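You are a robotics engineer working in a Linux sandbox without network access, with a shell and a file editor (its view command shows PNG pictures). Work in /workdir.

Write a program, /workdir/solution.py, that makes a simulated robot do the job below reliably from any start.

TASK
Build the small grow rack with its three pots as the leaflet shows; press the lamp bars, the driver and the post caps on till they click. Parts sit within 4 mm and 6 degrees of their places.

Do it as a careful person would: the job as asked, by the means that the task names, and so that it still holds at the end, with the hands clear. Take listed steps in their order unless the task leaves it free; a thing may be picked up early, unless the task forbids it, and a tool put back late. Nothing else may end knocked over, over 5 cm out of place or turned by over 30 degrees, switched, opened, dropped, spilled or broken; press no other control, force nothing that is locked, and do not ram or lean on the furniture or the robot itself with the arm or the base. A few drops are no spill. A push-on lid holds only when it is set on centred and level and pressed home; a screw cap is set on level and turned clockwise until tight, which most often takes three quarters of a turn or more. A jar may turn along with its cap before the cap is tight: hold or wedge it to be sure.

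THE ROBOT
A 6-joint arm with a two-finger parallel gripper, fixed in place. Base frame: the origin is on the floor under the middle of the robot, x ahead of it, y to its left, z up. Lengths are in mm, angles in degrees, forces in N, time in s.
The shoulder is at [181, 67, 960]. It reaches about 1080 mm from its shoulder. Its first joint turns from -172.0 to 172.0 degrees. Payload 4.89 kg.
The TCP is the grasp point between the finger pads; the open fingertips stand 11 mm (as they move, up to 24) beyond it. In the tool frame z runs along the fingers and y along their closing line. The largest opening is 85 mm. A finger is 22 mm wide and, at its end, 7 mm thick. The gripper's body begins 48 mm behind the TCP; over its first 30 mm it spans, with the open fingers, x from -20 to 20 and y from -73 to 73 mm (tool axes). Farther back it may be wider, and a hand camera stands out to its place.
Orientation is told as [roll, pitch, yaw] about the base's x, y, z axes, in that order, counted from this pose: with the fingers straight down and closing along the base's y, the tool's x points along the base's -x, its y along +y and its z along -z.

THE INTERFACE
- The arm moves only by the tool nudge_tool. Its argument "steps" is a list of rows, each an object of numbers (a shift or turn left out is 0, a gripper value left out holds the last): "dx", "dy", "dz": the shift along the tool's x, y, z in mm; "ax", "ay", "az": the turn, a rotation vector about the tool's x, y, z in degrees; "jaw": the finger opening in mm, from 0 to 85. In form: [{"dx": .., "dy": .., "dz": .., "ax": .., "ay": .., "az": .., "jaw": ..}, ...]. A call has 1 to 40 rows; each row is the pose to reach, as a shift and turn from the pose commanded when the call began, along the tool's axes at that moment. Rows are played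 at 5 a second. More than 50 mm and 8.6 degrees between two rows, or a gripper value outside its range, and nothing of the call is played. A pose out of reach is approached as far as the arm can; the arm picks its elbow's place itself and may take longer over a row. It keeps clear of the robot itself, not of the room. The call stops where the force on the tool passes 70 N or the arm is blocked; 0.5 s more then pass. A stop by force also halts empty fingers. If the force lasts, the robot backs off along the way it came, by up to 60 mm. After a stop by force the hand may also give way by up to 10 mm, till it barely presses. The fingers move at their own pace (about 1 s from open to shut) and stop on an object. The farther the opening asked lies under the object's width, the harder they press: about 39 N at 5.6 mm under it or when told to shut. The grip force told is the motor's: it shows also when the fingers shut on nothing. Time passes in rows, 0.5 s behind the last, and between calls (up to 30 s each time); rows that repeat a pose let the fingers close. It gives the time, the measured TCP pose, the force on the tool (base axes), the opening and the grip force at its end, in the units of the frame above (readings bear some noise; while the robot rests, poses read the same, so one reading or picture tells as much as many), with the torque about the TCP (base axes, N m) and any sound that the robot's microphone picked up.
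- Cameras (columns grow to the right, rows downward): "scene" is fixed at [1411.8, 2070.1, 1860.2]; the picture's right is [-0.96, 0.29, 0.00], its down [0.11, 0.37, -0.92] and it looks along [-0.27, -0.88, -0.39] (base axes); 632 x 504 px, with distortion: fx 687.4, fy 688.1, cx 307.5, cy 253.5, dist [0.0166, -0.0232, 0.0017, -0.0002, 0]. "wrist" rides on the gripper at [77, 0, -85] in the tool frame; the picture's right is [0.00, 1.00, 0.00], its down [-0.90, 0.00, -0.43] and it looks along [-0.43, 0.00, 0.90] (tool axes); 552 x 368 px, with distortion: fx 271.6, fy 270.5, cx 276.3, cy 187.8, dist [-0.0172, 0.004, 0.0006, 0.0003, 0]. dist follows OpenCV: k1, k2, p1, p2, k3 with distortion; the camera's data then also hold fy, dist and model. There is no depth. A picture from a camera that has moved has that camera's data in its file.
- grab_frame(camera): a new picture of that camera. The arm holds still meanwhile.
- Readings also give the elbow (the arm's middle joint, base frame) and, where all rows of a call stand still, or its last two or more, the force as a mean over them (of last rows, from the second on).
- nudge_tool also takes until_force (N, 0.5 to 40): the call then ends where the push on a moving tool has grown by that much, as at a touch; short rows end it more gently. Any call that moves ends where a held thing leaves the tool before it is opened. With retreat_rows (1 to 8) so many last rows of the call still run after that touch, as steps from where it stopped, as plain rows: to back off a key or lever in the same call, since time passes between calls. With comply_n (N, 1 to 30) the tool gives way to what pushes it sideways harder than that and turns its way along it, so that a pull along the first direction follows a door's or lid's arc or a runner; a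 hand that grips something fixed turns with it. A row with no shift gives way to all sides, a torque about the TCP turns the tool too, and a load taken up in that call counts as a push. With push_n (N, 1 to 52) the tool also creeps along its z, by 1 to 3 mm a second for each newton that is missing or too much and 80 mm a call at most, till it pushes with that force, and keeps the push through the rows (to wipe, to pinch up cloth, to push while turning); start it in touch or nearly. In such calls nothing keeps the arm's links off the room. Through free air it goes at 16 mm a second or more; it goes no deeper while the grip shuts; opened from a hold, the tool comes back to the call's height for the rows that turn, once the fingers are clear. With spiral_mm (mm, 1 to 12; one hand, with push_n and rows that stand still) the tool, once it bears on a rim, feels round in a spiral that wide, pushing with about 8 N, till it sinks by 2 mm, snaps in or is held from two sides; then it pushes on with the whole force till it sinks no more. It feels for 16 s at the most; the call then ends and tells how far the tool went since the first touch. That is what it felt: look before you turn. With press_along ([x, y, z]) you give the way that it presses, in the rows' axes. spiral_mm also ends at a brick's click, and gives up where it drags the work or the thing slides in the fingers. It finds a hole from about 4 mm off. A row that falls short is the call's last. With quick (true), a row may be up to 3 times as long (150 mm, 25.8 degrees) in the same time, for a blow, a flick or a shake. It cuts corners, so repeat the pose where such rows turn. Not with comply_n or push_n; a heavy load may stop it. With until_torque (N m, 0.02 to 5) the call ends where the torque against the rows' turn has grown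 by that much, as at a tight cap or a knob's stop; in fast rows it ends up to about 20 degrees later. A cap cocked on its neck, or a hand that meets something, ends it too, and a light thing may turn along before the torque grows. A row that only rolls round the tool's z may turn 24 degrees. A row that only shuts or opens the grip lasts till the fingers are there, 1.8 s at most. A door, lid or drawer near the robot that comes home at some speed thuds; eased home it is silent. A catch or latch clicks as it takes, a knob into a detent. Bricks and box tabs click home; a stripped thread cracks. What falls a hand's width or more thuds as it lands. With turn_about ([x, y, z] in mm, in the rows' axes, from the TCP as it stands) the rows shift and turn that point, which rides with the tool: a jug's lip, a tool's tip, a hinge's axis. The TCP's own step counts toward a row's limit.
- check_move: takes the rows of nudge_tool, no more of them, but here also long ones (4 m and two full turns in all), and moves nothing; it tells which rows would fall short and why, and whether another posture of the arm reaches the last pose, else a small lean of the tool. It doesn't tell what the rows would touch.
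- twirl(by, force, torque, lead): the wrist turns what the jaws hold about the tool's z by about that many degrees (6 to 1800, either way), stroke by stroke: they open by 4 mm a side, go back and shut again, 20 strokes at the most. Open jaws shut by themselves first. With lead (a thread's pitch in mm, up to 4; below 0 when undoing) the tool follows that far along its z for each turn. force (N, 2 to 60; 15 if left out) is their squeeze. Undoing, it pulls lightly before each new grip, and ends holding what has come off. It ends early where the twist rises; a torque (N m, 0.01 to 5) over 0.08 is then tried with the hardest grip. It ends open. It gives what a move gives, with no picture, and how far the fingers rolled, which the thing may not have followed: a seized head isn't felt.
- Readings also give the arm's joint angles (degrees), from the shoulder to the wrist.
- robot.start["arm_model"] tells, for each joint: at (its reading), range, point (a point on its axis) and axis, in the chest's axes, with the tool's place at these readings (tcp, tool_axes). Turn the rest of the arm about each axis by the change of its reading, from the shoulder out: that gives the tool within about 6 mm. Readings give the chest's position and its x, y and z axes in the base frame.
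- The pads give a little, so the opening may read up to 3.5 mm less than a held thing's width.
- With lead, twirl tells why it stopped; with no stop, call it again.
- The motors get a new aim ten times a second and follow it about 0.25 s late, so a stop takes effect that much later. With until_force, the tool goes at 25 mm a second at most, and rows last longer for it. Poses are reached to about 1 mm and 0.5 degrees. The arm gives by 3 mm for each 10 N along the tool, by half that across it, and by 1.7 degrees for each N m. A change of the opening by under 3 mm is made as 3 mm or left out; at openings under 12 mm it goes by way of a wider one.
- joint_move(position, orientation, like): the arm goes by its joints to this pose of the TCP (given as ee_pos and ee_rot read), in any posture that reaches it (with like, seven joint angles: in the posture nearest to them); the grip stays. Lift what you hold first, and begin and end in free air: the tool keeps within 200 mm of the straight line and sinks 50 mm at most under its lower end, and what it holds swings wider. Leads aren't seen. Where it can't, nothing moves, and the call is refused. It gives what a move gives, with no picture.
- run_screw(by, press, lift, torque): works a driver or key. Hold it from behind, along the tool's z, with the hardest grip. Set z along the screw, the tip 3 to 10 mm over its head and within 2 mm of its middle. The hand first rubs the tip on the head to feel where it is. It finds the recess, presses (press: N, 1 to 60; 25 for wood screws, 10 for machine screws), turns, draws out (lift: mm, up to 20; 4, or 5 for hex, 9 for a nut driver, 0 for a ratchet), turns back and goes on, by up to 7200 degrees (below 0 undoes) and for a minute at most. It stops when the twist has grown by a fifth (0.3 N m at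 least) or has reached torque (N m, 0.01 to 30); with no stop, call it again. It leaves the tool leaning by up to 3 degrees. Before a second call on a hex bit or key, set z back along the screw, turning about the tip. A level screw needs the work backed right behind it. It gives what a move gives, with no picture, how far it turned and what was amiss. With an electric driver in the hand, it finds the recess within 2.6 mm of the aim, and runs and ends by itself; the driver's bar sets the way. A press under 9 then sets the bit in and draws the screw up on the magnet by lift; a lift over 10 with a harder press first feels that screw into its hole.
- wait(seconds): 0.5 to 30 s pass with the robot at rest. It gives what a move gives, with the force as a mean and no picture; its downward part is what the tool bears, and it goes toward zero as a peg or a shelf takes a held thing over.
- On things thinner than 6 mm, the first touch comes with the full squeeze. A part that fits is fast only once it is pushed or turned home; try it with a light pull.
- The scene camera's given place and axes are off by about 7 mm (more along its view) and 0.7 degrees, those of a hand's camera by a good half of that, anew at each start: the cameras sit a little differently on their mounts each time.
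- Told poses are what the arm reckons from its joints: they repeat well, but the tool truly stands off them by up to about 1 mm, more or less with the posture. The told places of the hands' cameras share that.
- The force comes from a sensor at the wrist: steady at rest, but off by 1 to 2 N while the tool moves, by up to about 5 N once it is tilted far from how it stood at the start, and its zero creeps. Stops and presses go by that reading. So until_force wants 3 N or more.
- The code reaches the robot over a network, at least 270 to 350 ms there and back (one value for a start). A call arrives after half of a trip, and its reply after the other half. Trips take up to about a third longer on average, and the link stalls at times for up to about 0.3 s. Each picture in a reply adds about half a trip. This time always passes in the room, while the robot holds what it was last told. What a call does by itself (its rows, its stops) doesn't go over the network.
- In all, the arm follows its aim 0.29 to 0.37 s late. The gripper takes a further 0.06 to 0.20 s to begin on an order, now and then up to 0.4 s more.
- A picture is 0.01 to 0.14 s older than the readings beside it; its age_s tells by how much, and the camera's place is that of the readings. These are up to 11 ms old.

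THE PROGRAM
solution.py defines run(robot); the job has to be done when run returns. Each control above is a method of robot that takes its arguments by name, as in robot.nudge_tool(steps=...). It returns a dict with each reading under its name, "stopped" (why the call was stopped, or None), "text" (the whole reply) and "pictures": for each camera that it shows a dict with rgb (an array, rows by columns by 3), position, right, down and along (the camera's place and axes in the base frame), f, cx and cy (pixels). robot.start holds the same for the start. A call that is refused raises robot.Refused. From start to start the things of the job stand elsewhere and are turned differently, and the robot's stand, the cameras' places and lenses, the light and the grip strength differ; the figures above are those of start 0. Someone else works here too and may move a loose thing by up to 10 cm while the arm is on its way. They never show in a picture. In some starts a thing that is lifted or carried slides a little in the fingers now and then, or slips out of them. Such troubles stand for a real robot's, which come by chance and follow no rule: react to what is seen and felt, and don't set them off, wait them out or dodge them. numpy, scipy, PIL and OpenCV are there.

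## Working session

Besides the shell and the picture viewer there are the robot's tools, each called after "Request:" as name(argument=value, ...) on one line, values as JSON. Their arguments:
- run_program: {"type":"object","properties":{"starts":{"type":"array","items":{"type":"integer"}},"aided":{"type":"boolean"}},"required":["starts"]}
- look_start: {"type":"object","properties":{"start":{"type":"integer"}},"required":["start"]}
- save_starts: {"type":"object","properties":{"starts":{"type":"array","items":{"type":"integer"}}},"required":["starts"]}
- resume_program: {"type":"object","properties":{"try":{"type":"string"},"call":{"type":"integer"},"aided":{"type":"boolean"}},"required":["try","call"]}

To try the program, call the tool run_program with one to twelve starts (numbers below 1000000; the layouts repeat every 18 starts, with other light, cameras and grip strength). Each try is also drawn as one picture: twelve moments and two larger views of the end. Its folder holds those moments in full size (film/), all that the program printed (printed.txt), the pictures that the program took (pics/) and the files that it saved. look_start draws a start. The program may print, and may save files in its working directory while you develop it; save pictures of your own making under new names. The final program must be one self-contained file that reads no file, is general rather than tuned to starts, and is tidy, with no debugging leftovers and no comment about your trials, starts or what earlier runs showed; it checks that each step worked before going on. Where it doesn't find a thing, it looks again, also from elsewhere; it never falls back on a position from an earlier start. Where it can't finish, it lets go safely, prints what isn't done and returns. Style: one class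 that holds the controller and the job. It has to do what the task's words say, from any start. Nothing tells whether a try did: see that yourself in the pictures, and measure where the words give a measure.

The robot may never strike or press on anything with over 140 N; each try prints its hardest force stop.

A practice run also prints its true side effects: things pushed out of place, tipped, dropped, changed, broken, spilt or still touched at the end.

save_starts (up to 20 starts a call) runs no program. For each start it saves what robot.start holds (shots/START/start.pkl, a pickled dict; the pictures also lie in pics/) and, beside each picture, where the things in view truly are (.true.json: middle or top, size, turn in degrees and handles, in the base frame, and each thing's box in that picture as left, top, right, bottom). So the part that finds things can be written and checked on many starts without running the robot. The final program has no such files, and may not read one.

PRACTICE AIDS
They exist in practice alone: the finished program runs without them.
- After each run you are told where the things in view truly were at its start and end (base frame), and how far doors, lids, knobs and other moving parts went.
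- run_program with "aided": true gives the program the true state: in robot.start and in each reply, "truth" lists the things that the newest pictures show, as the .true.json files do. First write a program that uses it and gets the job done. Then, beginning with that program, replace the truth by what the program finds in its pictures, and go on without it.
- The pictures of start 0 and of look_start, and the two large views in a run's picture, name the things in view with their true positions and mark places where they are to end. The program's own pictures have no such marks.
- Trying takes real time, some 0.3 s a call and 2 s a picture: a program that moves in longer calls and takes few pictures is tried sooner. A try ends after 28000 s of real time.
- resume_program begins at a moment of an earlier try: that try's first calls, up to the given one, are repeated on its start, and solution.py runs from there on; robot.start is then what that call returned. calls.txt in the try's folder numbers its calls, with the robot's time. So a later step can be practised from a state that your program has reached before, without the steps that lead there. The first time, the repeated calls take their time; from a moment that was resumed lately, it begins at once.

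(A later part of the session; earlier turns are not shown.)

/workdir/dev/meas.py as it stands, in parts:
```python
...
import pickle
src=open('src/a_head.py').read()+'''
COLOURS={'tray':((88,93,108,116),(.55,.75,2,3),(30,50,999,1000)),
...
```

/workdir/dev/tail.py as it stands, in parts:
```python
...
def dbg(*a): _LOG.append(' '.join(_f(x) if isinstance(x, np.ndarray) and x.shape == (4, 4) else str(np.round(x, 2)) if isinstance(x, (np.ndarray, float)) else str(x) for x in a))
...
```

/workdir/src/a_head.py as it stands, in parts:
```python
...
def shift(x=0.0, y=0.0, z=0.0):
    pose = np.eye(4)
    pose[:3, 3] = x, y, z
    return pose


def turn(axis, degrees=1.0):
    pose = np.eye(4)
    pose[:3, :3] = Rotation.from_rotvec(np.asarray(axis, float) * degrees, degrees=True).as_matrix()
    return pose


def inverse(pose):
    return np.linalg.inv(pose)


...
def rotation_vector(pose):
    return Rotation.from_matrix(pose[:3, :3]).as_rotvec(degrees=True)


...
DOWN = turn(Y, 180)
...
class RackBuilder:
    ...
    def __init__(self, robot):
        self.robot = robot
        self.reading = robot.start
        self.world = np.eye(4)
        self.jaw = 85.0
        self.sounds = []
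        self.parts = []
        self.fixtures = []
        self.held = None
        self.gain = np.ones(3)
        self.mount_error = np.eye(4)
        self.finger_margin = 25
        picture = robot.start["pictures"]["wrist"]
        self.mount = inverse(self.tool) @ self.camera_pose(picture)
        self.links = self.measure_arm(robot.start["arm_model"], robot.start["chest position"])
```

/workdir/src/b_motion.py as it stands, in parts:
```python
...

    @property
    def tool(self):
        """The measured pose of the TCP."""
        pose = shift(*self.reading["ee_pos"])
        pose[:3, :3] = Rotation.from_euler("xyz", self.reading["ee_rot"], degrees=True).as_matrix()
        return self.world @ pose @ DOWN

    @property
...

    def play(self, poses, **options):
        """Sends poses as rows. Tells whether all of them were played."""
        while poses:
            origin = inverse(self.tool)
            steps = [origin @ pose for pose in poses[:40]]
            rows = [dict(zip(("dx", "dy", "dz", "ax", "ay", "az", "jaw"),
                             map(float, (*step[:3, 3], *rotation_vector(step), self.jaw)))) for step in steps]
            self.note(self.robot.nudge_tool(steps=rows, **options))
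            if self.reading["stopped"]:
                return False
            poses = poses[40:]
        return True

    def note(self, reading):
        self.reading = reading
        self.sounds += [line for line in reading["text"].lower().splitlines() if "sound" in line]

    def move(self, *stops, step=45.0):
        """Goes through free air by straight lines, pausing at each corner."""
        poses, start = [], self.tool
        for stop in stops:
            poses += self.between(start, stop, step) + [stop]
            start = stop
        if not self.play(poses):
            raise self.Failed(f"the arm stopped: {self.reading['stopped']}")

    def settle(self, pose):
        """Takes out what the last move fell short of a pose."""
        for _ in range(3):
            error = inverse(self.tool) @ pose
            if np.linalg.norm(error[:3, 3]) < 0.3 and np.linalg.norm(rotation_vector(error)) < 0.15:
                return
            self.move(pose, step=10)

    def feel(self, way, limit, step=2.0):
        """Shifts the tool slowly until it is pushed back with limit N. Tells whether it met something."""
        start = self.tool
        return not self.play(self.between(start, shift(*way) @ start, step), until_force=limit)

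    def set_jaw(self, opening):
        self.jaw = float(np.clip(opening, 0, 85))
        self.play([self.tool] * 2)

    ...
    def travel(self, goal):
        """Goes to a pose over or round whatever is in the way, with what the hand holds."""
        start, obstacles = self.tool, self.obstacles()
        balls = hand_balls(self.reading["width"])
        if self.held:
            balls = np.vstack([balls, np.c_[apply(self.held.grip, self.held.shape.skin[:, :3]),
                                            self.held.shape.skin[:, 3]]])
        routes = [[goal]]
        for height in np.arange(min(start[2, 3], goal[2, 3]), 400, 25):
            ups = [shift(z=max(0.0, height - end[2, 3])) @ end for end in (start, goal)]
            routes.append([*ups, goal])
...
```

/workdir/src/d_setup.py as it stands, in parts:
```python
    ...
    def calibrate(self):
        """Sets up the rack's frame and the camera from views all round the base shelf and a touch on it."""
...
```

```bash
cd /workdir && cat src/c_vision.py src/d_setup.py src/z_run.py
```

```text
    # ---------------------------------------------------------------- pictures

    @staticmethod
    def camera_pose(picture):
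        pose = shift(*picture["position"])
        pose[:3, :3] = Rotation.from_matrix(np.c_[picture["right"], picture["down"], picture["along"]]).as_matrix()
        return pose

    def snap(self):
        return self.make_view(self.robot.grab_frame(camera="wrist")["pictures"]["wrist"], self.reading["width"])

    def make_view(self, picture, opening):
        """An undistorted wrist picture with its camera and a mask of what the fingers leave free."""
        lens = np.array([[picture["f"], 0, picture["cx"]], [0, picture.get("fy", picture["f"]), picture["cy"]],
                         [0, 0, 1]])
        size = picture["rgb"].shape[1::-1]
        maps = cv2.initUndistortRectifyMap(lens, np.array(picture.get("dist", [0] * 5), float), None, lens, size,
                                           cv2.CV_32FC1)
        rgb = cv2.remap(picture["rgb"].astype(np.float32), *maps, cv2.INTER_CUBIC, borderMode=cv2.BORDER_REPLICATE)
        view = SimpleNamespace(raw=cv2.GaussianBlur(rgb, (0, 0), 0.6), lens=lens, size=size,
                               told=self.camera_pose(picture), opening=opening)
        self.develop(view)
        return view

    def develop(self, view):
        """Applies the present white balance and camera calibration to a view."""
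        view.pose = self.world @ view.told @ self.mount_error
        view.tool = self.world @ view.told @ inverse(self.mount)
        view.rgb = np.maximum(view.raw * self.gain, 0).astype(np.float32)
        view.hsv = cv2.cvtColor(view.rgb, cv2.COLOR_RGB2HSV)
        view.colours = {}
        fingers = self.paint(view, view.tool, finger_solids(view.opening))
        view.free = 1 - cv2.dilate(fingers, np.ones((self.finger_margin,) * 2, np.uint8)).astype(np.float32)

    @staticmethod
    def project(view, points, camera=None):
        local = apply(inverse(view.pose if camera is None else camera), points)
        return (local[..., :2] / np.maximum(local[..., 2:], 5.0)) * view.lens[[0, 1], [0, 1]] + view.lens[:2, 2]

    @staticmethod
    def drop(view, pixels, z):
        """Where the rays of these pixels meet the level plane at height z."""
        flat = (np.asarray(pixels, float) - view.lens[:2, 2]) / view.lens[[0, 1], [0, 1]]
        rays = np.concatenate([flat, np.ones_like(flat[..., :1])], -1) @ view.pose[:3, :3].T
        return view.pose[:3, 3] + rays * (z - view.pose[2, 3]) / np.minimum(rays[..., 2:], -1e-3)

    @staticmethod
    def sample(image, pixels):
        pixels = np.asarray(pixels, np.float32)
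        return cv2.remap(image, pixels[..., 0], pixels[..., 1], cv2.INTER_LINEAR)

    def paint(self, view, pose, solids):
        """The silhouette of convex solids."""
        mask = np.zeros(view.size[::-1], np.uint8)
        for solid in solids:
            pixels = np.clip(self.project(view, apply(pose, solid)), -4000, 4000)
            cv2.fillConvexPoly(mask, cv2.convexHull(np.round(pixels * 8).astype(np.int32)), 1, shift=3)
        return mask

    @staticmethod
    def colour(view, name):
        """How well each pixel fits a colour, from 0 to 1."""
        if name not in view.colours:
            fit = np.ones(view.size[::-1], np.float32)
            for channel, limits in zip(cv2.split(view.hsv), COLOURS[name]):
                if limits:
                    fit *= ramp(channel, *limits[:2]) * ramp(channel, *limits[:1:-1])
            view.colours[name] = fit
        return view.colours[name]

    # ---------------------------------------------------------------- fitting shapes to pictures

    def outline(self, view, pose, shape):
        """Points on a shape's edges in its own frame, their normals in the picture, and their signs.

        The sign 2 marks the silhouette of the shape's colour; its normals point outwards.
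        """
        pixels = [self.project(view, apply(pose, solid)).astype(np.float32) for solid in shape.solids]
        hulls = [cv2.convexHull(p, returnPoints=False)[:, 0] for p in pixels]
        rows = []
        for i, (solid, p, a) in enumerate(zip(shape.solids, pixels, hulls)):
            b = np.roll(a, -1)
            sides = p[b] - p[a]
            lengths = np.linalg.norm(sides, axis=1) + 1e-6
            ends = np.cumsum(lengths)
            count = int(np.clip(ends[-1] / 4, 6, 120))
            along = (np.arange(count) + 0.5) * ends[-1] / count
            k = np.searchsorted(ends, along)
            rest = ((ends[k] - along) / lengths[k])[:, None]
            points = solid[a[k]] * rest + solid[b[k]] * (1 - rest)
            normals = sides[k, ::-1] * [1, -1] / lengths[k, None]
            outside = self.project(view, apply(pose, points)) + normals
            keep = np.ones(count, bool)
            for j, other in enumerate(pixels):
                if j != i and (other.min(0) < p.max(0) + 2).all() and (other.max(0) > p.min(0) - 2).all():
                    keep &= [cv2.pointPolygonTest(other[hulls[j]], tuple(q), False) < 0 for q in outside]
            rows.append(np.c_[points, normals, np.full(count, 2)][keep])
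        if len(shape.edges):
            points = shape.edges[:, :3]
            step = (self.project(view, apply(pose, points + shape.edges[:, 3:6]))
                    - self.project(view, apply(pose, points)))
            normals = step[:, ::-1] * [-1, 1] / (np.linalg.norm(step, axis=1, keepdims=True) + 1e-6)
            rows.append(np.c_[points, normals, shape.edges[:, 6]])
        rows = np.vstack(rows)
        return rows[:, :3], rows[:, 3:5], rows[:, 5]

    def match_edges(self, view, pose, shape, reach):
        """Seeks each visible edge point along its normal: points, normals, pixels found and weights."""
        points, normals, signs = self.outline(view, pose, shape)
        pixels = self.project(view, apply(pose, points))
        seen = self.sample(view.free, pixels[:, None] + normals[:, None] * [[-2], [2]]).min(1) > 0.9
        points, normals, signs, pixels = points[seen], normals[seen], signs[seen, None], pixels[seen]
        if not seen.any():
            return points, normals, pixels, np.zeros(0)
        steps = np.arange(-reach - 2, reach + 2.1, 0.5)
        lines = pixels[:, None] + normals[:, None] * steps[:, None]
        rgb = self.sample(view.rgb, lines)
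        change = rgb[:, 3:-5] - rgb[:, 5:-3]
        slope = np.linalg.norm(change, axis=2)
        fit = self.sample(self.colour(view, shape.colour), lines)
        kind = np.where(signs == 2, np.clip(fit[:, :-8] - fit[:, 8:], 0, 1), signs * change.sum(2) >= 0)
        peak = np.pad((slope[:, 1:-1] >= slope[:, :-2]) & (slope[:, 1:-1] >= slope[:, 2:]), ((0, 0), (1, 1)))
        strength = kind * peak * ramp(slope, 3, 30) ** 0.5 * (self.sample(view.free, lines)[:, 4:-4] > 0.9)
        best = np.argmax(strength * slope ** 0.3 / (1 + (steps[4:-4] / reach) ** 2), 1).clip(1, slope.shape[1] - 2)
        rows = np.arange(len(best))
        before, at, after = (slope[rows, best + k] for k in (-1, 0, 1))
        offset = steps[4 + best] + np.clip(0.25 * (after - before) / (2 * at - before - after + 1e-6), -0.5, 0.5)
        return points, normals, pixels + normals * offset[:, None], strength[rows, best]

    def adjust(self, views, shape, model, spread, reaches):
        """Fits the numbers of a model to the edges in the views; gives them and the share of edges met.

        model(numbers, view) gives the shape's pose and the camera's; spread is each number's prior deviation.
        """
        spread = np.array(spread, float)
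        numbers = np.zeros(len(spread))

        def misses(values, found):
            out = []
            for view, (points, normals, pixels, _) in zip(views, found):
                pose, camera = model(values * spread, view)
                out.append(np.sum((self.project(view, apply(pose, points), camera) - pixels) * normals, 1))
            return np.concatenate(out)

        for reach in reaches:
            found = []
            for view in views:
                pose, camera = model(numbers * spread, view)
                found.append(self.match_edges(view, view.pose @ inverse(camera) @ pose, shape, reach))
            strength = np.concatenate([f[3] for f in found])
            if strength.sum() < 3:
                return numbers * spread, 0.0
            miss = misses(numbers, found)
            slopes = np.array([misses(numbers + step, found) - miss for step in np.eye(len(spread)) * 0.01]).T * 100
            change = np.zeros(len(spread))
            for scale in np.geomspace(reach, max(0.5, reach / 5), 6):
                weight = strength / (1 + ((miss + slopes @ change) / scale) ** 2) / max(1.0, scale)
                change = -np.linalg.solve(slopes.T @ (slopes * weight[:, None]) + np.eye(len(spread)),
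                                          slopes.T @ (weight * miss) + numbers)
            numbers += change
        met = ramp(strength, 0.1, 0.5) * ramp(abs(miss + slopes @ change), 2.0, 0.7)
        return numbers * spread, met.mean()

    def fit(self, views, shape, pose, spread, reaches=(10, 6, 4, 3, 3), axes=None):
        """Refines a pose; spread is for the shifts along and the turns about the axes (the world's by default)."""
        pivot = np.eye(4) if axes is None else axes.copy()
        pivot[:3, 3] = apply(pose, shape.middle)
        rest = inverse(pivot) @ pose

        def moved(numbers):
            return pivot @ shift(*numbers[:3]) @ turn(numbers[3:]) @ rest

        numbers, met = self.adjust(views, shape, lambda n, view: (moved(n), view.pose), spread, reaches)
        return moved(numbers), met

    # ---------------------------------------------------------------- finding the rack, calibrating the camera

    def view_pose(self, target, distance, azimuth, slant):
        """The tool's pose from which the camera looks at a point, heading azimuth and slant off straight down."""
        own_slant = angle(self.mount[:3, 2], Z)
        pose = turn(Z, azimuth) @ turn(Y, own_slant - slant) @ DOWN
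        return shift(*(target - apply(pose @ self.mount, distance * Z))) @ pose

    def look_at(self, target, distance, azimuth, slant=22.0):
        """Takes a picture of a point, as nearly as asked as the arm and the room allow."""
        obstacles, balls = self.obstacles(), hand_balls(self.reading["width"])
        options = [(abs(a) / 30 + abs(s) / 10 + d / 40, distance + d, azimuth + a, slant + s)
                   for a in range(-180, 180, 15) for s in (0, -10, 10, 20, 30) for d in (0, 30, 60, 100, 150)]
        tries = 0
        for _, *option in sorted(options):
            pose = self.view_pose(target, *option)
            if self.room(pose, balls, obstacles) >= 20 and self.in_sight(target, (pose @ self.mount)[:3, 3]):
                try:
                    self.travel(pose)
                    return self.snap()
                except self.Failed:
                    tries += 1
                    if self.reading["stopped"] or tries > 5:
                        raise
        raise self.Failed("no place to look from")

    def in_sight(self, target, eye):
        """Whether no part stands between the camera and the surroundings of a point."""
        line = np.linspace(target, eye, 30)
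        line = line[np.linalg.norm(line - target, axis=1) > 22]
        near = [part for part in self.parts if np.linalg.norm(apply(part.pose, part.shape.middle) - target) < 25]
        return self.clearance(np.c_[line, np.zeros(len(line))], self.obstacles(near)) > 5

    def balance_colours(self, views):
        """Scales the colours so that the mat has its usual one."""
        pixels = np.concatenate([view.raw[view.free > 0] for view in views])
        hue, saturation, value = cv2.cvtColor(np.maximum(pixels[None], 0), cv2.COLOR_RGB2HSV)[0].T
        on_mat = (abs(hue - 215) < 17) & (abs(saturation - 0.4) < 0.2) & (value > 75)
        if on_mat.sum() > 2000:
            self.gain = MAT_COLOUR / np.median(pixels[on_mat], 0)
        for view in views:
            self.develop(view)

    def from_above(self, view, image, area, z, cell):
        """An image of a view laid onto the level plane at z, rows along y, and where that is valid."""
        x, y = np.meshgrid(np.arange(area[0], area[1], cell), np.arange(area[2], area[3], cell))
        pixels = self.project(view, np.dstack([x, y, np.full_like(x, z, float)]))
        return self.sample(image, pixels), self.sample(view.free, pixels) > 0.9

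    def spot_base(self, views):
        """The rough pose of the base shelf: a white oblong of its size with the mat round it."""
        area, cell = (-1100, 1100, -1100, 1100), 4
        white, mat = (np.max([np.multiply(*self.from_above(view, self.colour(view, name), area,
                                                           USUAL_MAT_HEIGHT + 24, cell)) for view in views], 0)
                      for name in ("white", "mat"))
        white = cv2.morphologyEx((white > 0.5).astype(np.uint8), cv2.MORPH_OPEN,
                                 cv2.getStructuringElement(cv2.MORPH_ELLIPSE, (13, 13)))
        for contour in cv2.findContours(white, cv2.RETR_EXTERNAL, cv2.CHAIN_APPROX_SIMPLE)[0]:
            middle, sides, yaw = cv2.minAreaRect(contour)
            round_it = cv2.circle(np.zeros_like(white), tuple(map(int, middle)), 190 // cell, 1, 10)
            if (abs(np.sort(sides) * cell / [118, 245] - 1).max() < 0.25 and mat[round_it > 0].mean() > 0.3
                    and cv2.contourArea(contour) > 0.75 * np.prod(sides)):
                pose = (shift(*(np.array(middle) * cell + area[::2]), USUAL_MAT_HEIGHT)
                        @ turn(Z, yaw + 90 * (sides[1] > sides[0])))
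                return pose if pose[:2, 1] @ pose[:2, 3] > 0 else pose @ turn(Z, 180)
        return None

    def find_base(self):
        """Looks about in front of the robot until the base shelf is seen."""
        views, first = [], heading(self.tool[:3, 3])
        for slant, offsets in ((47, (-10, 10, 30)), (55, (50, 20, -10, -40)), (38, (-60, -30, 0, 30, 60, 90))):
            for offset in offsets:
                self.move(turn(Z, first + offset) @ shift(480, 0, USUAL_MAT_HEIGHT + 295)
                          @ turn(Y, angle(self.mount[:3, 2], Z) - slant) @ DOWN)
                views.append(self.snap())
            self.balance_colours(views)
            pose = self.spot_base(views)
            if pose is not None:
                pose, met = self.fit(views, SHAPES["base"], pose, (15, 15, 15, 0.01, 0.01, 4), (14, 10, 6, 4, 3))
                if met > 0.3:
                    return pose
        raise self.Failed("the base shelf is nowhere to be seen")

    def fit_mount(self, views, height_spread):
        """Fits the camera's mount and the base shelf's pose together; the rack's frame follows the latter."""
        def model(numbers, view):
            return shift(*numbers[:3]) @ turn(Z, numbers[3]), view.pose @ shift(*numbers[4:7]) @ turn(numbers[7:])

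        numbers, met = self.adjust(views, SHAPES["base"], model, (10, 10, height_spread, 3, 5, 5, 5, 0.6, 0.6, 0.6),
                                   (12, 8, 5, 3, 3, 2))
        self.world = inverse(shift(*numbers[:3]) @ turn(Z, numbers[3])) @ self.world
        self.mount_error = self.mount_error @ shift(*numbers[4:7]) @ turn(numbers[7:])
        for view in views:
            self.develop(view)
        return met

    def calibrate(self):
        """Sets up the rack's frame and the camera from views all round the base shelf and a touch on it."""
        self.world = inverse(self.find_base())
        self.fixtures = STATION + [block(-230, -200, -145, 80, 0, 180), block(-700, 700, 130, 440, 0, 250),
                                   block(170, 700, -262, 130, 0, 90), block(-700, -170, -262, 130, 0, 90)]
        views = [self.look_at(np.array([x, y, 24.0]), distance, azimuth, slant)
                 for x, y, distance, azimuth, slant in (
                     (0, 0, 260, 90, 25), (0, 0, 250, 180, 22), (0, 10, 200, 120, 10), (0, 0, 200, 60, 40),
                     (0, 0, 250, 0, 22), (0, 0, 190, 90, 25))]
        self.fit_mount(views, 10)
        self.set_jaw(0)
        above = self.view_pose(np.zeros(3), 100, 90, angle(self.mount[:3, 2], Z))
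        above[:3, 3] = 0, -30, 24 + tip_length(0) + 12
        self.travel(above)
        rest = self.force
        if not self.feel(-22 * Z, 4, 0.6):
            raise self.Failed("the base shelf isn't where it was seen")
        error = self.tool[2, 3] - tip_length(0) - 24
        self.move(shift(z=60) @ self.tool)
        self.set_jaw(85)
        self.world = shift(z=-error) @ self.world
        self.finger_margin = 7
        for view in views:
            self.develop(view)
        if self.fit_mount(views, 0.2) < 0.5:
            raise self.Failed("the camera can't be calibrated on the base shelf")


def run(robot):
    RackBuilder(robot).build()
```

```bash
cd /workdir && cat dev/tail.py dev/job.py dev/build.sh dev/geo.py dev/show.py dev/lay.py; ls runs; nproc; free -g; python3 -c "import cv2,scipy,numpy;print(cv2.__version__,scipy.__version__,numpy.__version__)"
```

```text
# ================= development only
import pickle as _pk, traceback as _tb, time as _time
_LOG = []
def _f(T): return f"[{T[0,3]:.1f} {T[1,3]:.1f} {T[2,3]:.1f}|{' '.join('%.1f' % a for a in Rotation.from_matrix(T[:3,:3]).as_euler('xyz', degrees=True))}]"
def dbg(*a): _LOG.append(' '.join(_f(x) if isinstance(x, np.ndarray) and x.shape == (4, 4) else str(np.round(x, 2)) if isinstance(x, (np.ndarray, float)) else str(x) for x in a))
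class _Rec:
    def __init__(s, robot): s.r = robot; s.start = robot.start; s.Refused = robot.Refused; s.rec = []; s.b = None
    def __getattr__(s, name):
        def call(**k):
            r = getattr(s.r, name)(**k); s.rec.append((name, k, r))
            if name == 'grab_frame': dbg(f'  #{len(s.rec)} pic')
            elif 'ee_pos' in r:
                s.b.reading = r
                extra = [l for l in r['text'].splitlines() if not l.startswith(('t:', 'ee_', 'wrist_f', 'torque', 'width', 'gripper_f', 'joint', 'elbow', 'chest'))]
                dbg(f'  #{len(s.rec)} t{r["t"]} n{len(k.get("steps", ()))}', {a: b for a, b in k.items() if a != 'steps'} or '', s.b.tool @ DOWN, 'w', r['width'], 'g', r['gripper_force'], 'F', s.b.force.round(1), *extra)
            return r
        return call
def run(robot):
    rec = _Rec(robot); b = rec.b = RackBuilder(rec); t0 = _time.process_time()
    try:
        job(b, rec)
    except Exception:
        dbg(_tb.format_exc()); print(_tb.format_exc()[-300:])
    finally:
        dbg('cpu', _time.process_time() - t0); dbg('WORLD', repr(b.world.tolist()))
        open('log.txt', 'w').write('\n'.join(_LOG))
        if not getattr(robot, 'replay', 0): _pk.dump((robot.start, rec.rec), open('rec.pkl', 'wb'))
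def job(b, rec):
    b.calibrate()
    dbg('mount', b.mount_error, 'rack', inverse(b.world))
    # how the fingers reach and how the arm gives
    for w in (85, 52, 30, 12, 0):
        b.set_jaw(w)
        T = shift(0, -20, 24 + tip_length(w) + 6) @ turn(Z, 90) @ DOWN
        b.travel(shift(z=20) @ T); b.move(T); dbg('target', T @ DOWN); b.settle(T)
        b.feel(-12 * Z, 4, 0.5); dbg('TIP', w, b.tool[2, 3] - 24, tip_length(w))
        if w == 0:
            for k in range(3): b.play([shift(z=-2) @ b.tool] * 3)
        b.move(shift(z=20) @ b.tool)
#!/bin/bash
# dev/build.sh [final|jobfile]
cd /workdir
if [ "$1" = final ]; then cat src/[a-z]_*.py | grep -v '^ *dbg(' > solution.py
else cat src/[a-z]_*.py dev/tail.py ${1:-dev/job.py} > solution.py; fi
python3 -c "import solution"
import numpy as np, cv2, pickle
U=np.array([1,1,0])/2**.5; V=np.array([1,-1,0])/2**.5; Z=np.array([0,0,1.])
def K(p): return np.array([[p['f'],0,p['cx']],[0,p['fy'],p['cy']],[0,0,1]])
def RC(p): return np.array([p['right'],p['down'],p['along']]).T
def ray(p,x,y):
    n=cv2.undistortPoints(np.array([[[x,y]]],float),K(p),np.array(p['dist'],float))[0,0]
    d=RC(p)@np.array([n[0],n[1],1]); return d/np.linalg.norm(d)
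def hit(p,x,y,z):
    d=ray(p,x,y); o=np.array(p['position']); return o+d*(z-o[2])/d[2]
def proj(p,P):
    P=np.asarray(P,float); c=(P-np.array(p['position']))@RC(p)
    x=c[...,0]/c[...,2]; y=c[...,1]/c[...,2]; k1,k2,p1,p2,k3=p['dist']; r2=np.minimum(x*x+y*y,4)
    g=1+k1*r2+k2*r2*r2
    xd=x*g+2*p1*x*y+p2*(r2+2*x*x); yd=y*g+p1*(r2+2*y*y)+2*p2*x*y
    return np.stack([xd*p['f']+p['cx'],yd*p['fy']+p['cy']],-1)
def tri(obs):
    A=np.zeros((3,3)); b=np.zeros(3)
    for p,x,y in obs:
        d=ray(p,x,y); M=np.eye(3)-np.outer(d,d); A+=M; b+=M@np.array(p['position'])
    return np.linalg.solve(A,b)
def unflip(x,y,s): return 551-((x+.5)/s-.5),367-((y+.5)/s-.5)
def plane(p,o,a,b,w,h,res):
    xs,ys=np.meshgrid(np.arange(int(w*res))/res,np.arange(int(h*res))/res)
    q=proj(p,o+xs[...,None]*a+ys[...,None]*b).astype(np.float32)
    return cv2.remap(p['rgb'],q[...,0],q[...,1],cv2.INTER_CUBIC)
def rect(p,o,a,b,x0,x1,y0,y1,res=4,tick=10):
    """picture of the plane o+x*a+y*b; x to the right, y up"""
    im=plane(p,o+x0*a+y1*b,a,-b,x1-x0,y1-y0,res)[:,:,::-1].copy()
    im=np.clip((im/255.)**0.7*255,0,255).astype(np.uint8)
    for x in range(int(np.ceil(x0/tick))*tick,int(x1),tick):
        for y in range(int(np.ceil(y0/tick))*tick,int(y1),tick):
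            cv2.circle(im,(int((x-x0)*res),int((y1-y)*res)),1,(0,0,255),-1)
        cv2.putText(im,str(x),(int((x-x0)*res)-8,im.shape[0]-3),0,.33,(0,255,255),1)
    for y in range(int(np.ceil(y0/tick))*tick,int(y1),tick): cv2.putText(im,str(y),(1,int((y1-y)*res)+3),0,.33,(0,255,255),1)
    return im
def sheet(ims,cols,name='tmp/a.png'):
    h=max(i.shape[0] for i in ims); w=max(i.shape[1] for i in ims)
    ims=[np.pad(i,((0,h-i.shape[0]),(0,w-i.shape[1]),(0,0))) for i in ims]
    while len(ims)%cols: ims.append(ims[0]*0)
    cv2.imwrite(name,np.vstack([np.hstack(ims[i:i+cols]) for i in range(0,len(ims),cols)]))
import sys,pickle,cv2,numpy as np
sh=pickle.load(open(sys.argv[1],'rb'))
idx=[int(i) for i in sys.argv[2].split(',')] if len(sys.argv)>2 and sys.argv[2]!='all' else range(len(sh))
sc=float(sys.argv[3]) if len(sys.argv)>3 else 1
cols=int(sys.argv[4]) if len(sys.argv)>4 else 2
ims=[]
for i in idx:
    im=sh[i]['pic']['rgb'][::-1,::-1,::-1].copy()
    im=cv2.resize(im,None,fx=sc,fy=sc,interpolation=cv2.INTER_CUBIC)
    cv2.putText(im,f"{i} {sh[i]['name']}",(5,15),0,0.5,(0,255,255),1)
    ims.append(im)
while len(ims)%cols: ims.append(ims[0]*0)
cv2.imwrite('tmp/a.png',np.vstack([np.hstack(ims[i:i+cols]) for i in range(0,len(ims),cols)]))
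import json,pickle,numpy as np
U=np.array([1,1])/2**.5; V=np.array([1,-1])/2**.5
for s in range(18):
    d=json.load(open(f'shots/{s}/pics/000_scene.true.json'))['things']
    st=pickle.load(open(f'shots/{s}/start.pkl','rb'))
    p=[np.array(x['centre'][:2]) for x in d if x['name']=='chrome post'][0]
    o=f"{s} post0 u{p@U:.0f} v{p@V:.0f} |"
    for x in d:
        if x['name']=='chrome post': continue
        c=np.array(x['centre'][:2])-p
        nm={'drip tray':'T','kale pot':'K','shiso pot':'S','radish pot':'R','tapered collar':'c','lamp frame':'F','lamp bar':'B','clip-on driver':'D'}.get(x['name'],x['name'])
        o+=f" {nm}({c@U:.0f},{c@V:.0f}"+(f",y{(x['yaw']-45+180)%360-180:.0f}" if nm!='c' else '')+(f",t{x['tilt']}" if x['tilt'] else '')+")"
    print(o)
002_start1
003_start0
004_start0
005_start6
006_start0
006_start1
006_start2
006_start3
006_start4
006_start5
006_start6
006_start7
006_start8
007_start10
007_start11
007_start12
007_start13
007_start14
007_start15
007_start16
007_start17
007_start9
008_start6
2
               total        used        free      shared  buff/cache   available
Mem:               3           0           3           0           0           3
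Swap:              0           0           0
4.12.0 1.16.1 2.3.5
```

View /workdir/start0/pics/000_scene.png

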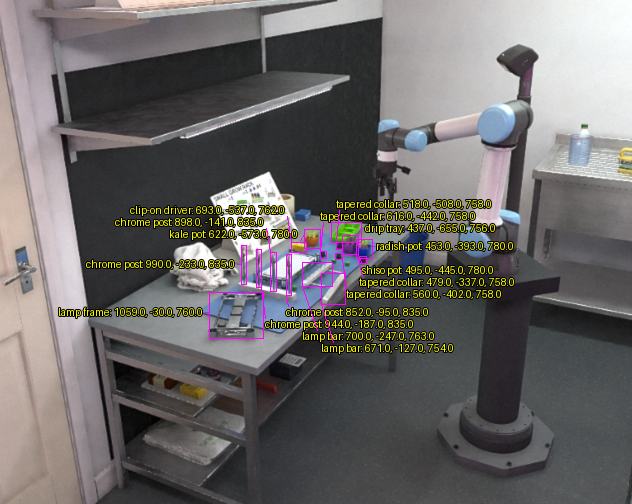

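```bash
cd /workdir && python3 - <<'E'
import pickle
d=pickle.load(open('data/s0.pkl','rb'))
print([s['name'] for s in d]); print(d[0].keys()); print(d[0]['pic'].keys()); print(d[0]['o'])
for t in d[0]['all']: print(t)
st=pickle.load(open('shots/0/start.pkl','rb')); print(st.keys())
E
cat dev/m1.py | head -30; ls runs/006_start0 runs/008_start6
```

```text
['sweep', 'sweep', 'sweep', 'sweep', 'survey', 'survey', 'survey', 'survey', 'survey', 'base', 'base', 'base', 'base', 'frame', 'bar', 'bar', 'drip tray', 'kale pot', 'shiso pot', 'radish pot']
dict_keys(['name', 'pic', 'truth', 'ee_pos', 'ee_rot'])
dict_keys(['position', 'right', 'down', 'along', 'f', 'cx', 'cy', 'fy', 'dist', 'model', 'age_s', 'rgb'])
exec(open('dev/meas.py').read())
ims=[]
def go(name,P,yaw,make,d0,dmax=330,**k):
    vs=near(np.array(P)+[0,0,10],dmax); print(vs); T,sh=measure(name,vs,make,d0,at(*P,yaw),**k)
    vs.sort(key=lambda i:np.linalg.norm(views[i].pose[:3,3]-P)); ims.append(draw(views[vs[0]],T,sh,3 if name not in('tray','bar') else 1.3)[:330,:450]); return T
go('cap',(366,-355,748),0,lambda d:S('cap',[lathe((d[0],0),(d[0],d[1]-1.5),(d[0]-1.5,d[1]))]),(10,17))
go('collar',(311,-325,748),0,lambda d:S('black',[lathe((d[0],0),(d[0],d[1])),lathe((d[2],d[1]),(d[3],d[4]))]),(13.5,3,11.5,9.7,21))
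go('driver',(481,-537,748),-45,lambda d:S('driver',[np.vstack([rounded(d[0],d[1],2,0),rounded(d[0],d[1],2,d[2]-1),rounded(d[0]-1,d[1]-1,2,d[2])])]),(30,15,28))
go('tray',(263,-628,748),-47,lambda d:S('tray',[np.vstack([rounded(d[0],d[1],5,0),rounded(d[2],d[3],5,d[4])])]),(111,41,112.5,42.5,20),400)
pot=lambda c:(lambda d:S(c,[np.vstack([rounded(d[0],d[0],4,0),rounded(d[1],d[1],4,d[2])])]))
go('shiso',(248,-397,748),-65,pot('shiso'),(21,26,42))
go('radish',(327,-472,748),-41,pot('radish'),(21,26,42))
go('kale',(376,-600,748),-151,pot('kale'),(21,26,42))
go('bar',(488,-247,755),45,lambda d:S('white',[np.vstack([rounded(d[0],d[1],1.5,0),rounded(d[0],d[1],1.5,d[2])])]),(110,10,14))
geo.sheet(ims,4)
runs/006_start0:
calls.txt
film
film.png
pics
printed.txt
shots.pkl
solution.py

runs/008_start6:
calls.txt
film
film.png
log.txt
pics
printed.txt
solution.pyTraceback (most recent call last):
  File "<stdin>", line 3, in <module>
KeyError: 'o'
```

```bash
cd /workdir && python3 - <<'E'
import pickle
d=pickle.load(open('data/s0.pkl','rb'))
for i,s in enumerate(d): print(i,list(s.keys()) if len(s)>5 else '', end=';')
s=[s for s in d if 'all' in s][0]
print(s['o'])
for t in s['all']: print(t)
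st=pickle.load(open('shots/0/start.pkl','rb')); print(st.keys())
E
cat runs/008_start6/printed.txt; cat runs/008_start6/log.txt | head -20; df -h /workdir | tail -1
```

```text
0 ;1 ;2 ;3 ;4 ['name', 'pic', 'truth', 'ee_pos', 'ee_rot', 'q', 'o', 'all'];5 ['name', 'pic', 'truth', 'ee_pos', 'ee_rot', 'q', 'o', 'all'];6 ['name', 'pic', 'truth', 'ee_pos', 'ee_rot', 'q', 'o', 'all'];7 ['name', 'pic', 'truth', 'ee_pos', 'ee_rot', 'q', 'o', 'all'];8 ['name', 'pic', 'truth', 'ee_pos', 'ee_rot', 'q', 'o', 'all'];9 ['name', 'pic', 'truth', 'ee_pos', 'ee_rot', 'q', 'o', 'all'];10 ['name', 'pic', 'truth', 'ee_pos', 'ee_rot', 'q', 'o', 'all'];11 ['name', 'pic', 'truth', 'ee_pos', 'ee_rot', 'q', 'o', 'all'];12 ['name', 'pic', 'truth', 'ee_pos', 'ee_rot', 'q', 'o', 'all'];13 ['name', 'pic', 'truth', 'ee_pos', 'ee_rot', 'q', 'o', 'all'];14 ['name', 'pic', 'truth', 'ee_pos', 'ee_rot', 'q', 'o', 'all'];15 ['name', 'pic', 'truth', 'ee_pos', 'ee_rot', 'q', 'o', 'all'];16 ['name', 'pic', 'truth', 'ee_pos', 'ee_rot', 'q', 'o', 'all'];17 ['name', 'pic', 'truth', 'ee_pos', 'ee_rot', 'q', 'o', 'all'];18 ['name', 'pic', 'truth', 'ee_pos', 'ee_rot', 'q', 'o', 'all'];19 ['name', 'pic', 'truth', 'ee_pos', 'ee_rot', 'q', 'o', 'all'];[852. -95.   0.]
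{'name': 'drip tray', 'centre': [437.0, -655.0, 756.0], 'size': [225.0, 85.0, 20.0], 'yaw': -125.0, 'tilt': 3, 'foot_top_z': [740.0, 772.0]}
{'name': 'kale pot', 'centre': [622.0, -573.0, 780.0], 'size': [52.0, 52.0, 64.0], 'yaw': -138.0, 'tilt': 0, 'foot_top_z': [748.0, 812.0]}
{'name': 'shiso pot', 'centre': [495.0, -445.0, 780.0], 'size': [52.0, 52.0, 64.0], 'yaw': -135.0, 'tilt': 0, 'foot_top_z': [748.0, 812.0]}
{'name': 'radish pot', 'centre': [453.0, -393.0, 780.0], 'size': [52.0, 52.0, 64.0], 'yaw': -44.0, 'tilt': 0, 'foot_top_z': [748.0, 812.0]}
{'name': 'chrome post', 'centre': [852.0, -95.0, 835.0], 'size': [18.0, 18.0, 175.0], 'yaw': -135.0, 'tilt': 0, 'foot_top_z': [748.0, 923.0]}
{'name': 'tapered collar', 'centre': [479.0, -337.0, 758.0], 'size': [27.0, 27.0, 21.0], 'yaw': 85.0, 'tilt': 0, 'foot_top_z': [748.0, 769.0]}
{'name': 'chrome post', 'centre': [898.0, -141.0, 835.0], 'size': [18.0, 18.0, 175.0], 'yaw': -135.0, 'tilt': 0, 'foot_top_z': [748.0, 923.0]}
{'name': 'tapered collar', 'centre': [560.0, -402.0, 758.0], 'size': [27.0, 27.0, 21.0], 'yaw': -135.0, 'tilt': 0, 'foot_top_z': [748.0, 769.0]}
{'name': 'chrome post', 'centre': [944.0, -187.0, 835.0], 'size': [18.0, 18.0, 175.0], 'yaw': -135.0, 'tilt': 0, 'foot_top_z': [748.0, 923.0]}
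{'name': 'tapered collar', 'centre': [616.0, -442.0, 758.0], 'size': [27.0, 27.0, 21.0], 'yaw': 63.0, 'tilt': 0, 'foot_top_z': [748.0, 769.0]}
{'name': 'chrome post', 'centre': [990.0, -233.0, 835.0], 'size': [18.0, 18.0, 175.0], 'yaw': -135.0, 'tilt': 0, 'foot_top_z': [748.0, 923.0]}
{'name': 'tapered collar', 'centre': [518.0, -508.0, 758.0], 'size': [27.0, 27.0, 21.0], 'yaw': -110.0, 'tilt': 0, 'foot_top_z': [748.0, 769.0]}
{'name': 'lamp frame', 'centre': [1059.0, -30.0, 760.0], 'size': [300.0, 154.0, 25.0], 'yaw': 71.0, 'tilt': 0, 'foot_top_z': [748.0, 773.0]}
{'name': 'lamp bar', 'centre': [700.0, -247.0, 763.0], 'size': [220.0, 20.0, 16.0], 'yaw': -135.0, 'tilt': 0, 'foot_top_z': [755.0, 771.0]}
{'name': 'lamp bar', 'centre': [671.0, -127.0, 754.0], 'size': [220.0, 20.0, 16.0], 'yaw': 53.0, 'tilt': 13, 'foot_top_z': [740.0, 767.0]}
{'name': 'clip-on driver', 'centre': [693.0, -537.0, 762.0], 'size': [60.0, 30.0, 28.0], 'yaw': -45.0, 'tilt': 0, 'foot_top_z': [748.0, 776.0]}
dict_keys(['stopped', 'text', 't', 'ee_pos', 'ee_rot', 'wrist_force', 'torque', 'width', 'gripper_force', 'joint angles', 'elbow', 'chest position', 'chest axes', 'pictures', 'arm_model'])
  #1 t3.4 n13  [177.8 -445.9 1042.4|0.2 -21.3 -68.2] w 85.2 g 0.0 F [-0.3  0.   1.7]
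  #2 pic
  #3 t5.8 n5  [319.5 -357.6 1043.2|-0.4 -21.6 -48.2] w 85.2 g 0.1 F [-0.4  0.   0.8]
  #4 pic
  #5 t8.2 n5  [422.6 -228.0 1042.8|0.0 -21.4 -28.2] w 85.2 g 0.1 F [-0.4  0.2  0.1]
  #6 pic
  #7 t11.1 n7  [0.1 -33.0 174.5|-0.1 0.5 89.9] w 85.2 g 0.1 F [-0.7 -0.   0.4]
  #8 pic
  #9 t15.3 n14  [21.8 0.8 166.7|-0.1 3.3 -179.9] w 85.2 g 0.1 F [ 0.1 -0.1  0.5]
  #10 pic
  #11 t18.8 n11  [-7.7 24.6 119.3|0.2 15.6 120.0] w 85.2 g 0.0 F [0.2 0.2 0.3]
  #12 pic
  #13 t22.9 n13  [-16.1 -28.6 114.8|-0.1 -14.5 60.0] w 85.2 g 0.1 F [-0.6  0.2  0.4]
  #14 pic
  #15 t26.6 n12  [-21.9 -0.4 166.6|0.1 3.7 0.2] w 85.2 g 0.1 F [-0.1  0.5 -0.5]
  #16 pic
  #17 t30.8 n14  [0.9 -4.5 110.8|-0.0 0.6 89.9] w 85.2 g 0.2 F [-0.1 -0.2  0.3]
  #18 pic
  #19 t33.9 n2  [2.1 2.3 107.3|-0.0 0.6 89.4] w 0.0 g 31.4 F [ 0.2  0.4 -0.2] mean force: [0.05, -0.06, -0.17]
  #20 t35.4 n3  [0.1 -30.1 59.3|-0.2 -0.1 90.1] w 0.0 g 31.2 F [-0.   0.   0.8]
/dev/vda        252G  2.1G   80G   3% /
```

```bash
cd /workdir && sed -n 20,70p runs/008_start6/log.txt | cut -c1-260
```

```text
  #20 t35.4 n3  [0.1 -30.1 59.3|-0.2 -0.1 90.1] w 0.0 g 31.2 F [-0.   0.   0.8]
  #21 t41.0 n37 {'until_force': 4} [0.2 -29.7 48.2|-0.2 -0.1 90.1] w 0.0 g 31.2 F [-0.1  0.1  0.9] stopped in row 24: the force on the tool changed by as much as was asked; the commanded pose now lies on the row's line, as far along as the tool got
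  #22 t42.5 n3  [1.2 -29.5 108.3|-0.2 -0.1 90.1] w 0.0 g 31.4 F [ 0.4 -0.1  0. ]
  #23 t45.1 n2  [1.1 -29.5 108.2|-0.2 -0.1 90.1] w 85.2 g 0.1 F [0.3 0.3 0.1] mean force: [-0.07, -0.19, 0.08]
mount [3.8 -0.1 -7.5|0.2 -0.3 -0.4] rack [580.5 -339.1 748.5|0.0 0.0 -134.8]
  #24 t46.5 n2  [1.2 -29.6 108.0|-0.2 -0.1 90.1] w 85.2 g 0.0 F [0.2 0.2 0. ] mean force: [-0.05, -0.18, 0.03]
  #25 t48.0 n3  [-0.6 -20.1 61.1|0.1 0.2 90.1] w 85.2 g 0.0 F [0.3 0.1 0.5]
  #26 t49.4 n2  [-0.5 -19.9 41.0|-0.2 0.0 90.1] w 85.2 g 0.1 F [-0.1 -0.3  0.6]
target [0.0 -20.0 41.0|0.0 -0.0 90.0]
  #27 t50.7 n2  [0.8 -20.2 41.0|-0.2 0.0 90.1] w 85.2 g 0.0 F [-0.4  0.5 -0.2]
  #28 t52.0 n2  [-0.2 -20.0 41.1|0.4 -0.2 89.6] w 85.2 g 0.1 F [-0.1  0.1  0.7]
  #29 t53.3 n2  [-0.4 -19.9 39.9|0.2 0.3 90.1] w 85.2 g 0.0 F [-0.3  0.   0.3]
  #30 t57.5 n25 {'until_force': 4} [-0.3 -19.8 35.0|-0.0 0.2 90.1] w 85.2 g 0.4 F [-0.6  0.4  0.3] stopped in row 17: the force on the tool changed by as much as was asked; the commanded pose now lies on the row's line, as far along as the tool got
TIP 85 11.0 11.04
  #31 t58.9 n2  [-0.5 -20.1 55.0|0.1 0.2 90.1] w 85.2 g 0.1 F [ 0.4  0.4 -0.2]
  #32 t60.8 n2  [-0.5 -20.1 54.9|0.1 0.2 90.1] w 52.4 g 0.1 F [-0.1  0.4 -0. ] mean force: [0.3, -0.27, -0.14]
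  #33 t62.1 n2  [0.6 -19.9 70.0|-0.4 0.0 90.1] w 52.4 g 0.0 F [-0.3 -0.3  0.3]
  #34 t63.5 n2  [-0.4 -20.0 50.9|0.3 -0.2 90.1] w 52.4 g 0.0 F [0.3 0.4 0.5]
target [0.0 -20.0 50.4|0.0 -0.0 90.0]
  #35 t64.8 n2  [-0.5 -20.0 50.8|0.1 0.2 89.6] w 52.4 g 0.0 F [-0.3  0.1  0.6]
  #36 t66.1 n2  [0.3 -19.7 49.7|-0.4 0.0 90.1] w 52.4 g 0.0 F [-0.6  0.2 -0.3]
  #37 t67.4 n2  [0.2 -20.6 50.6|0.3 -0.2 90.1] w 52.4 g 0.0 F [-0.5 -0.2 -0.1]
  #38 t71.6 n25 {'until_force': 4} [0.1 -20.4 44.7|0.2 -0.2 90.1] w 52.4 g 0.5 F [-0.8 -0.4  0.8] stopped in row 17: the force on the tool changed by as much as was asked; the commanded pose now lies on the row's line, as far along as the tool got
TIP 52 20.7 20.4
  #39 t72.9 n2  [-0.1 -20.7 64.5|0.3 -0.2 90.1] w 52.4 g 0.0 F [ 0.1 -0.6 -0.2]
  #40 t74.8 n2  [-0.1 -20.7 64.5|0.3 -0.2 90.1] w 30.4 g 0.1 F [ 0.1 -0.1 -0.2] mean force: [-0.16, 0.13, -0.27]
  #41 t76.2 n2  [0.7 -18.9 73.1|0.1 0.2 89.6] w 30.4 g 0.0 F [0.  0.3 0.4]
  #42 t77.5 n2  [0.2 -20.7 53.9|-0.4 0.0 90.1] w 30.4 g 0.0 F [ 0.4 -0.3  0.4]
target [0.0 -20.0 53.3|0.0 -0.0 90.0]
  #43 t78.8 n2  [-0.4 -19.6 52.9|0.3 -0.2 90.1] w 30.4 g 0.1 F [-0.1  0.1  0.5]
  #44 t80.1 n2  [0.3 -20.4 52.9|0.1 0.2 90.1] w 30.4 g 0.1 F [-0.5 -0.1  0.2]
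  #45 t81.4 n2  [-0.3 -19.8 53.9|-0.4 0.0 89.5] w 30.4 g 0.1 F [-0.4 -0.2 -0.8]
  #46 t85.8 n25 {'until_force': 4} [-0.2 -20.0 47.8|-0.3 0.0 89.5] w 30.4 g 0.0 F [0.1 0.9 0.6] stopped in row 18: the force on the tool changed by as much as was asked; the commanded pose now lies on the row's line, as far along as the tool got
TIP 30 23.8 23.32
  #47 t87.1 n2  [-0.2 -19.9 67.7|-0.4 0.0 89.6] w 30.4 g 0.1 F [ 0.1  0.1 -0.3]
  #48 t88.8 n2  [-0.2 -19.9 67.7|-0.4 0.0 89.6] w 12.4 g 0.0 F [ 0.   0.6 -0.1] mean force: [0.13, -0.22, 0.01]
  #49 t90.1 n2  [-0.2 -20.1 73.8|0.3 -0.2 90.1] w 12.4 g 0.0 F [-0.6 -0.1 -0.4]
  #50 t91.5 n2  [-0.0 -19.8 54.7|0.1 0.2 90.1] w 12.4 g 0.0 F [-0.5 -0.2  0.9]
target [0.0 -20.0 54.1|0.0 -0.0 90.0]
  #51 t92.8 n2  [-0.2 -20.0 53.5|-0.4 0.0 89.5] w 12.4 g 0.1 F [-0.7  0.4  0.6]
  #52 t94.1 n2  [0.1 -19.9 54.4|0.3 -0.2 90.1] w 12.4 g 0.0 F [-0.1  0.6  0.3]
  #53 t95.4 n2  [0.5 -20.9 54.8|0.1 0.2 90.1] w 12.4 g 0.1 F [-0.3  0.6  1. ]
  #54 t99.9 n25 {'until_force': 4} [0.7 -20.7 48.6|0.1 0.2 90.1] w 12.4 g 0.1 F [0.1 0.7 0.8] stopped in row 18: the force on the tool changed by as much as was asked; the commanded pose now lies on the row's line, as far along as the tool got
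TIP 12 24.6 24.15
  #55 t101.2 n2  [0.5 -21.0 68.4|0.1 0.2 90.0] w 12.4 g 0.1 F [-0.3  0.1 -0.1]
  #56 t102.7 n2  [0.5 -20.9 68.4|0.1 0.2 90.0] w 0.0 g 28.5 F [ 0.1 -0.1 -0.3] mean force: [0.15, -0.03, -0.49]
  #57 t104.0 n2  [-0.2 -20.2 73.7|-0.4 0.0 90.1] w 0.0 g 29.0 F [-0.1 -0.1 -0.7]
  #58 t105.3 n2  [-0.2 -19.6 54.4|0.3 -0.2 90.0] w 0.0 g 28.8 F [0.  0.4 0.6]
target [0.0 -20.0 54.0|0.0 -0.0 90.0]
  #59 t106.7 n2  [-0.4 -19.6 53.2|0.1 0.2 90.1] w 0.0 g 28.6 F [0.1 0.1 0.9]
  #60 t108.0 n2  [0.2 -20.3 54.4|-0.4 0.0 89.5] w 0.0 g 28.6 F [-0.5 -0.2  0.4]
```

```bash
cd /workdir && python3 - <<'E'
import re
s=open('src/b_motion.py').read()
old=s[s.index('    def play(self'):s.index('    def note(self')]
new='''    def play(self, poses, **options):
        """Sends poses as rows. Tells whether all of them were played."""
        while poses:
            origin = self.aim
            steps = [inverse(origin) @ pose for pose in poses[:40]]
            rows = [dict(zip(("dx", "dy", "dz", "ax", "ay", "az", "jaw"),
                             map(float, (*step[:3, 3], *rotation_vector(step), self.jaw)))) for step in steps]
            self.note(self.robot.nudge_tool(steps=rows, **options))
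            self.commanded = inverse(self.world) @ poses[len(rows) - 1]
            if self.reading["stopped"]:
                self.commanded = inverse(self.world) @ self.nearest_on([origin, *poses[:40]], self.tool)
                return False
            poses = poses[40:]
        return True

    @staticmethod
    def nearest_on(path, pose):
        """The pose on a path that lies nearest to a pose."""
        poses = np.concatenate([np.linspace(a, b, 21) for a, b in zip(path, path[1:])])
        best = poses[np.argmin(np.linalg.norm((poses - pose)[:, :3] * [50, 50, 50, 1], axis=(1, 2)))].copy()
        best[:3, :3] = Rotation.from_matrix(best[:3, :3]).as_matrix()
        return best

'''
s=s.replace(old,new)
s=s.replace('''    @property
    def force(self):''','''    @property
    def aim(self):
        """The commanded pose of the TCP, from which rows count."""
        return self.world @ self.commanded

    @property
    def force(self):''')
s=s.replace('poses, start = [], self.tool','poses, start = [], self.aim').replace('        start = self.tool\n        return not self.play','        start = self.aim\n        return not self.play').replace('self.play([self.tool] * 2)','self.play([self.aim] * 2)').replace('start, obstacles = self.tool, self','start, obstacles = self.aim, self')
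old=s[s.index('    def settle(self'):s.index('    def feel(self')]
s=s.replace(old,'')
open('src/b_motion.py','w').write(s)
s=open('src/a_head.py').read()
s=s.replace('''        self.jaw = 85.0
''','''        self.commanded = self.tool
        self.jaw = 85.0
''')
open('src/a_head.py','w').write(s)
s=open('src/d_setup.py').read()
s=s.replace("        rest = self.force\n","").replace("self.move(shift(z=60) @ self.tool)","self.move(shift(z=60) @ self.aim)")
open('src/d_setup.py','w').write(s)
E
cat > dev/job.py <<'E'
def job(b, rec):
    b.calibrate()
    def err(tag):
        e = b.tool @ inverse(b.aim); dbg('E', tag, b.tool[:3, 3] - b.aim[:3, 3], rotation_vector(e), b.reading['joint angles'])
    T = shift(0, -20, 100) @ turn(Z, 90) @ DOWN
    b.travel(T); err('arrive')
    b.play([T] * 5); err('hold')
    for k in range(8):
        b.move(shift(x=0.25) @ b.aim); err('x+.25')
    for k in range(6):
        b.move(shift(z=-0.25) @ b.aim); err('z-.25')
    for k in range(6):
        b.move(b.aim @ turn(X, 0.15)); err('rx')
    for k in range(4):
        b.move(shift(*np.random.randn(3) * 15) @ T @ turn(np.random.randn(3) * 5)); b.move(T); err('back')
    for k in range(4):
        b.move(shift(z=20) @ T); b.move(T, step=2); err('down slow')
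E
dev/build.sh
```

```text
(no output)
```

Request:
run_program(starts=[6])

```text
start 6: the program ran to its end; ended at 106 s after 61 calls; force stops 0; side effects: none; picture: runs/009_start6/film.png
truly, at the start (base frame, mm): drip tray middle [263.0, -628.0, 758.0], turned -47.0 degrees; kale pot middle [376.0, -600.0, 780.0], turned -151.0 degrees; shiso pot middle [248.0, -397.0, 780.0], turned -65.0 degrees; radish pot middle [327.0, -472.0, 780.0], turned -41.0 degrees; chrome post middle [640.0, -95.0, 835.0], turned -135.0 degrees; tapered collar middle [311.0, -325.0, 758.0], turned -27.0 degrees; chrome post middle [686.0, -141.0, 835.0], turned -135.0 degrees; tapered collar middle [187.0, -433.0, 758.0], turned -152.0 degrees; chrome post middle [732.0, -187.0, 835.0], turned -135.0 degrees; tapered collar middle [357.0, -531.0, 758.0], turned 29.0 degrees; chrome post middle [778.0, -233.0, 835.0], turned -135.0 degrees; tapered collar middle [286.0, -518.0, 758.0], turned -135.0 degrees; lamp frame middle [816.0, 23.0, 760.0], turned -74.0 degrees; lamp bar middle [488.0, -247.0, 763.0], turned -135.0 degrees; lamp bar middle [454.0, -116.0, 750.0], turned -136.0 degrees; clip-on driver middle [481.0, -537.0, 762.0], turned -45.0 degrees
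truly, at the end (base frame, mm): drip tray middle [263.0, -628.0, 758.0], turned -47.0 degrees; kale pot middle [376.0, -600.0, 780.0], turned -151.0 degrees; shiso pot middle [248.0, -397.0, 780.0], turned -65.0 degrees; radish pot middle [327.0, -472.0, 780.0], turned -41.0 degrees; chrome post middle [640.0, -95.0, 835.0], turned -135.0 degrees; tapered collar middle [311.0, -325.0, 758.0], turned -27.0 degrees; chrome post middle [686.0, -141.0, 835.0], turned -135.0 degrees; tapered collar middle [187.0, -433.0, 758.0], turned -152.0 degrees; chrome post middle [732.0, -187.0, 835.0], turned -135.0 degrees; tapered collar middle [357.0, -531.0, 758.0], turned 29.0 degrees; chrome post middle [778.0, -233.0, 835.0], turned -135.0 degrees; lamp frame middle [816.0, 23.0, 760.0], turned -74.0 degrees; lamp bar middle [488.0, -247.0, 763.0], turned -135.0 degrees; lamp bar middle [454.0, -116.0, 750.0], turned -136.0 degrees; clip-on driver middle [481.0, -537.0, 762.0], turned -45.0 degrees; post cap middle [366.0, -355.0, 756.0], turned -25.0 degrees
```

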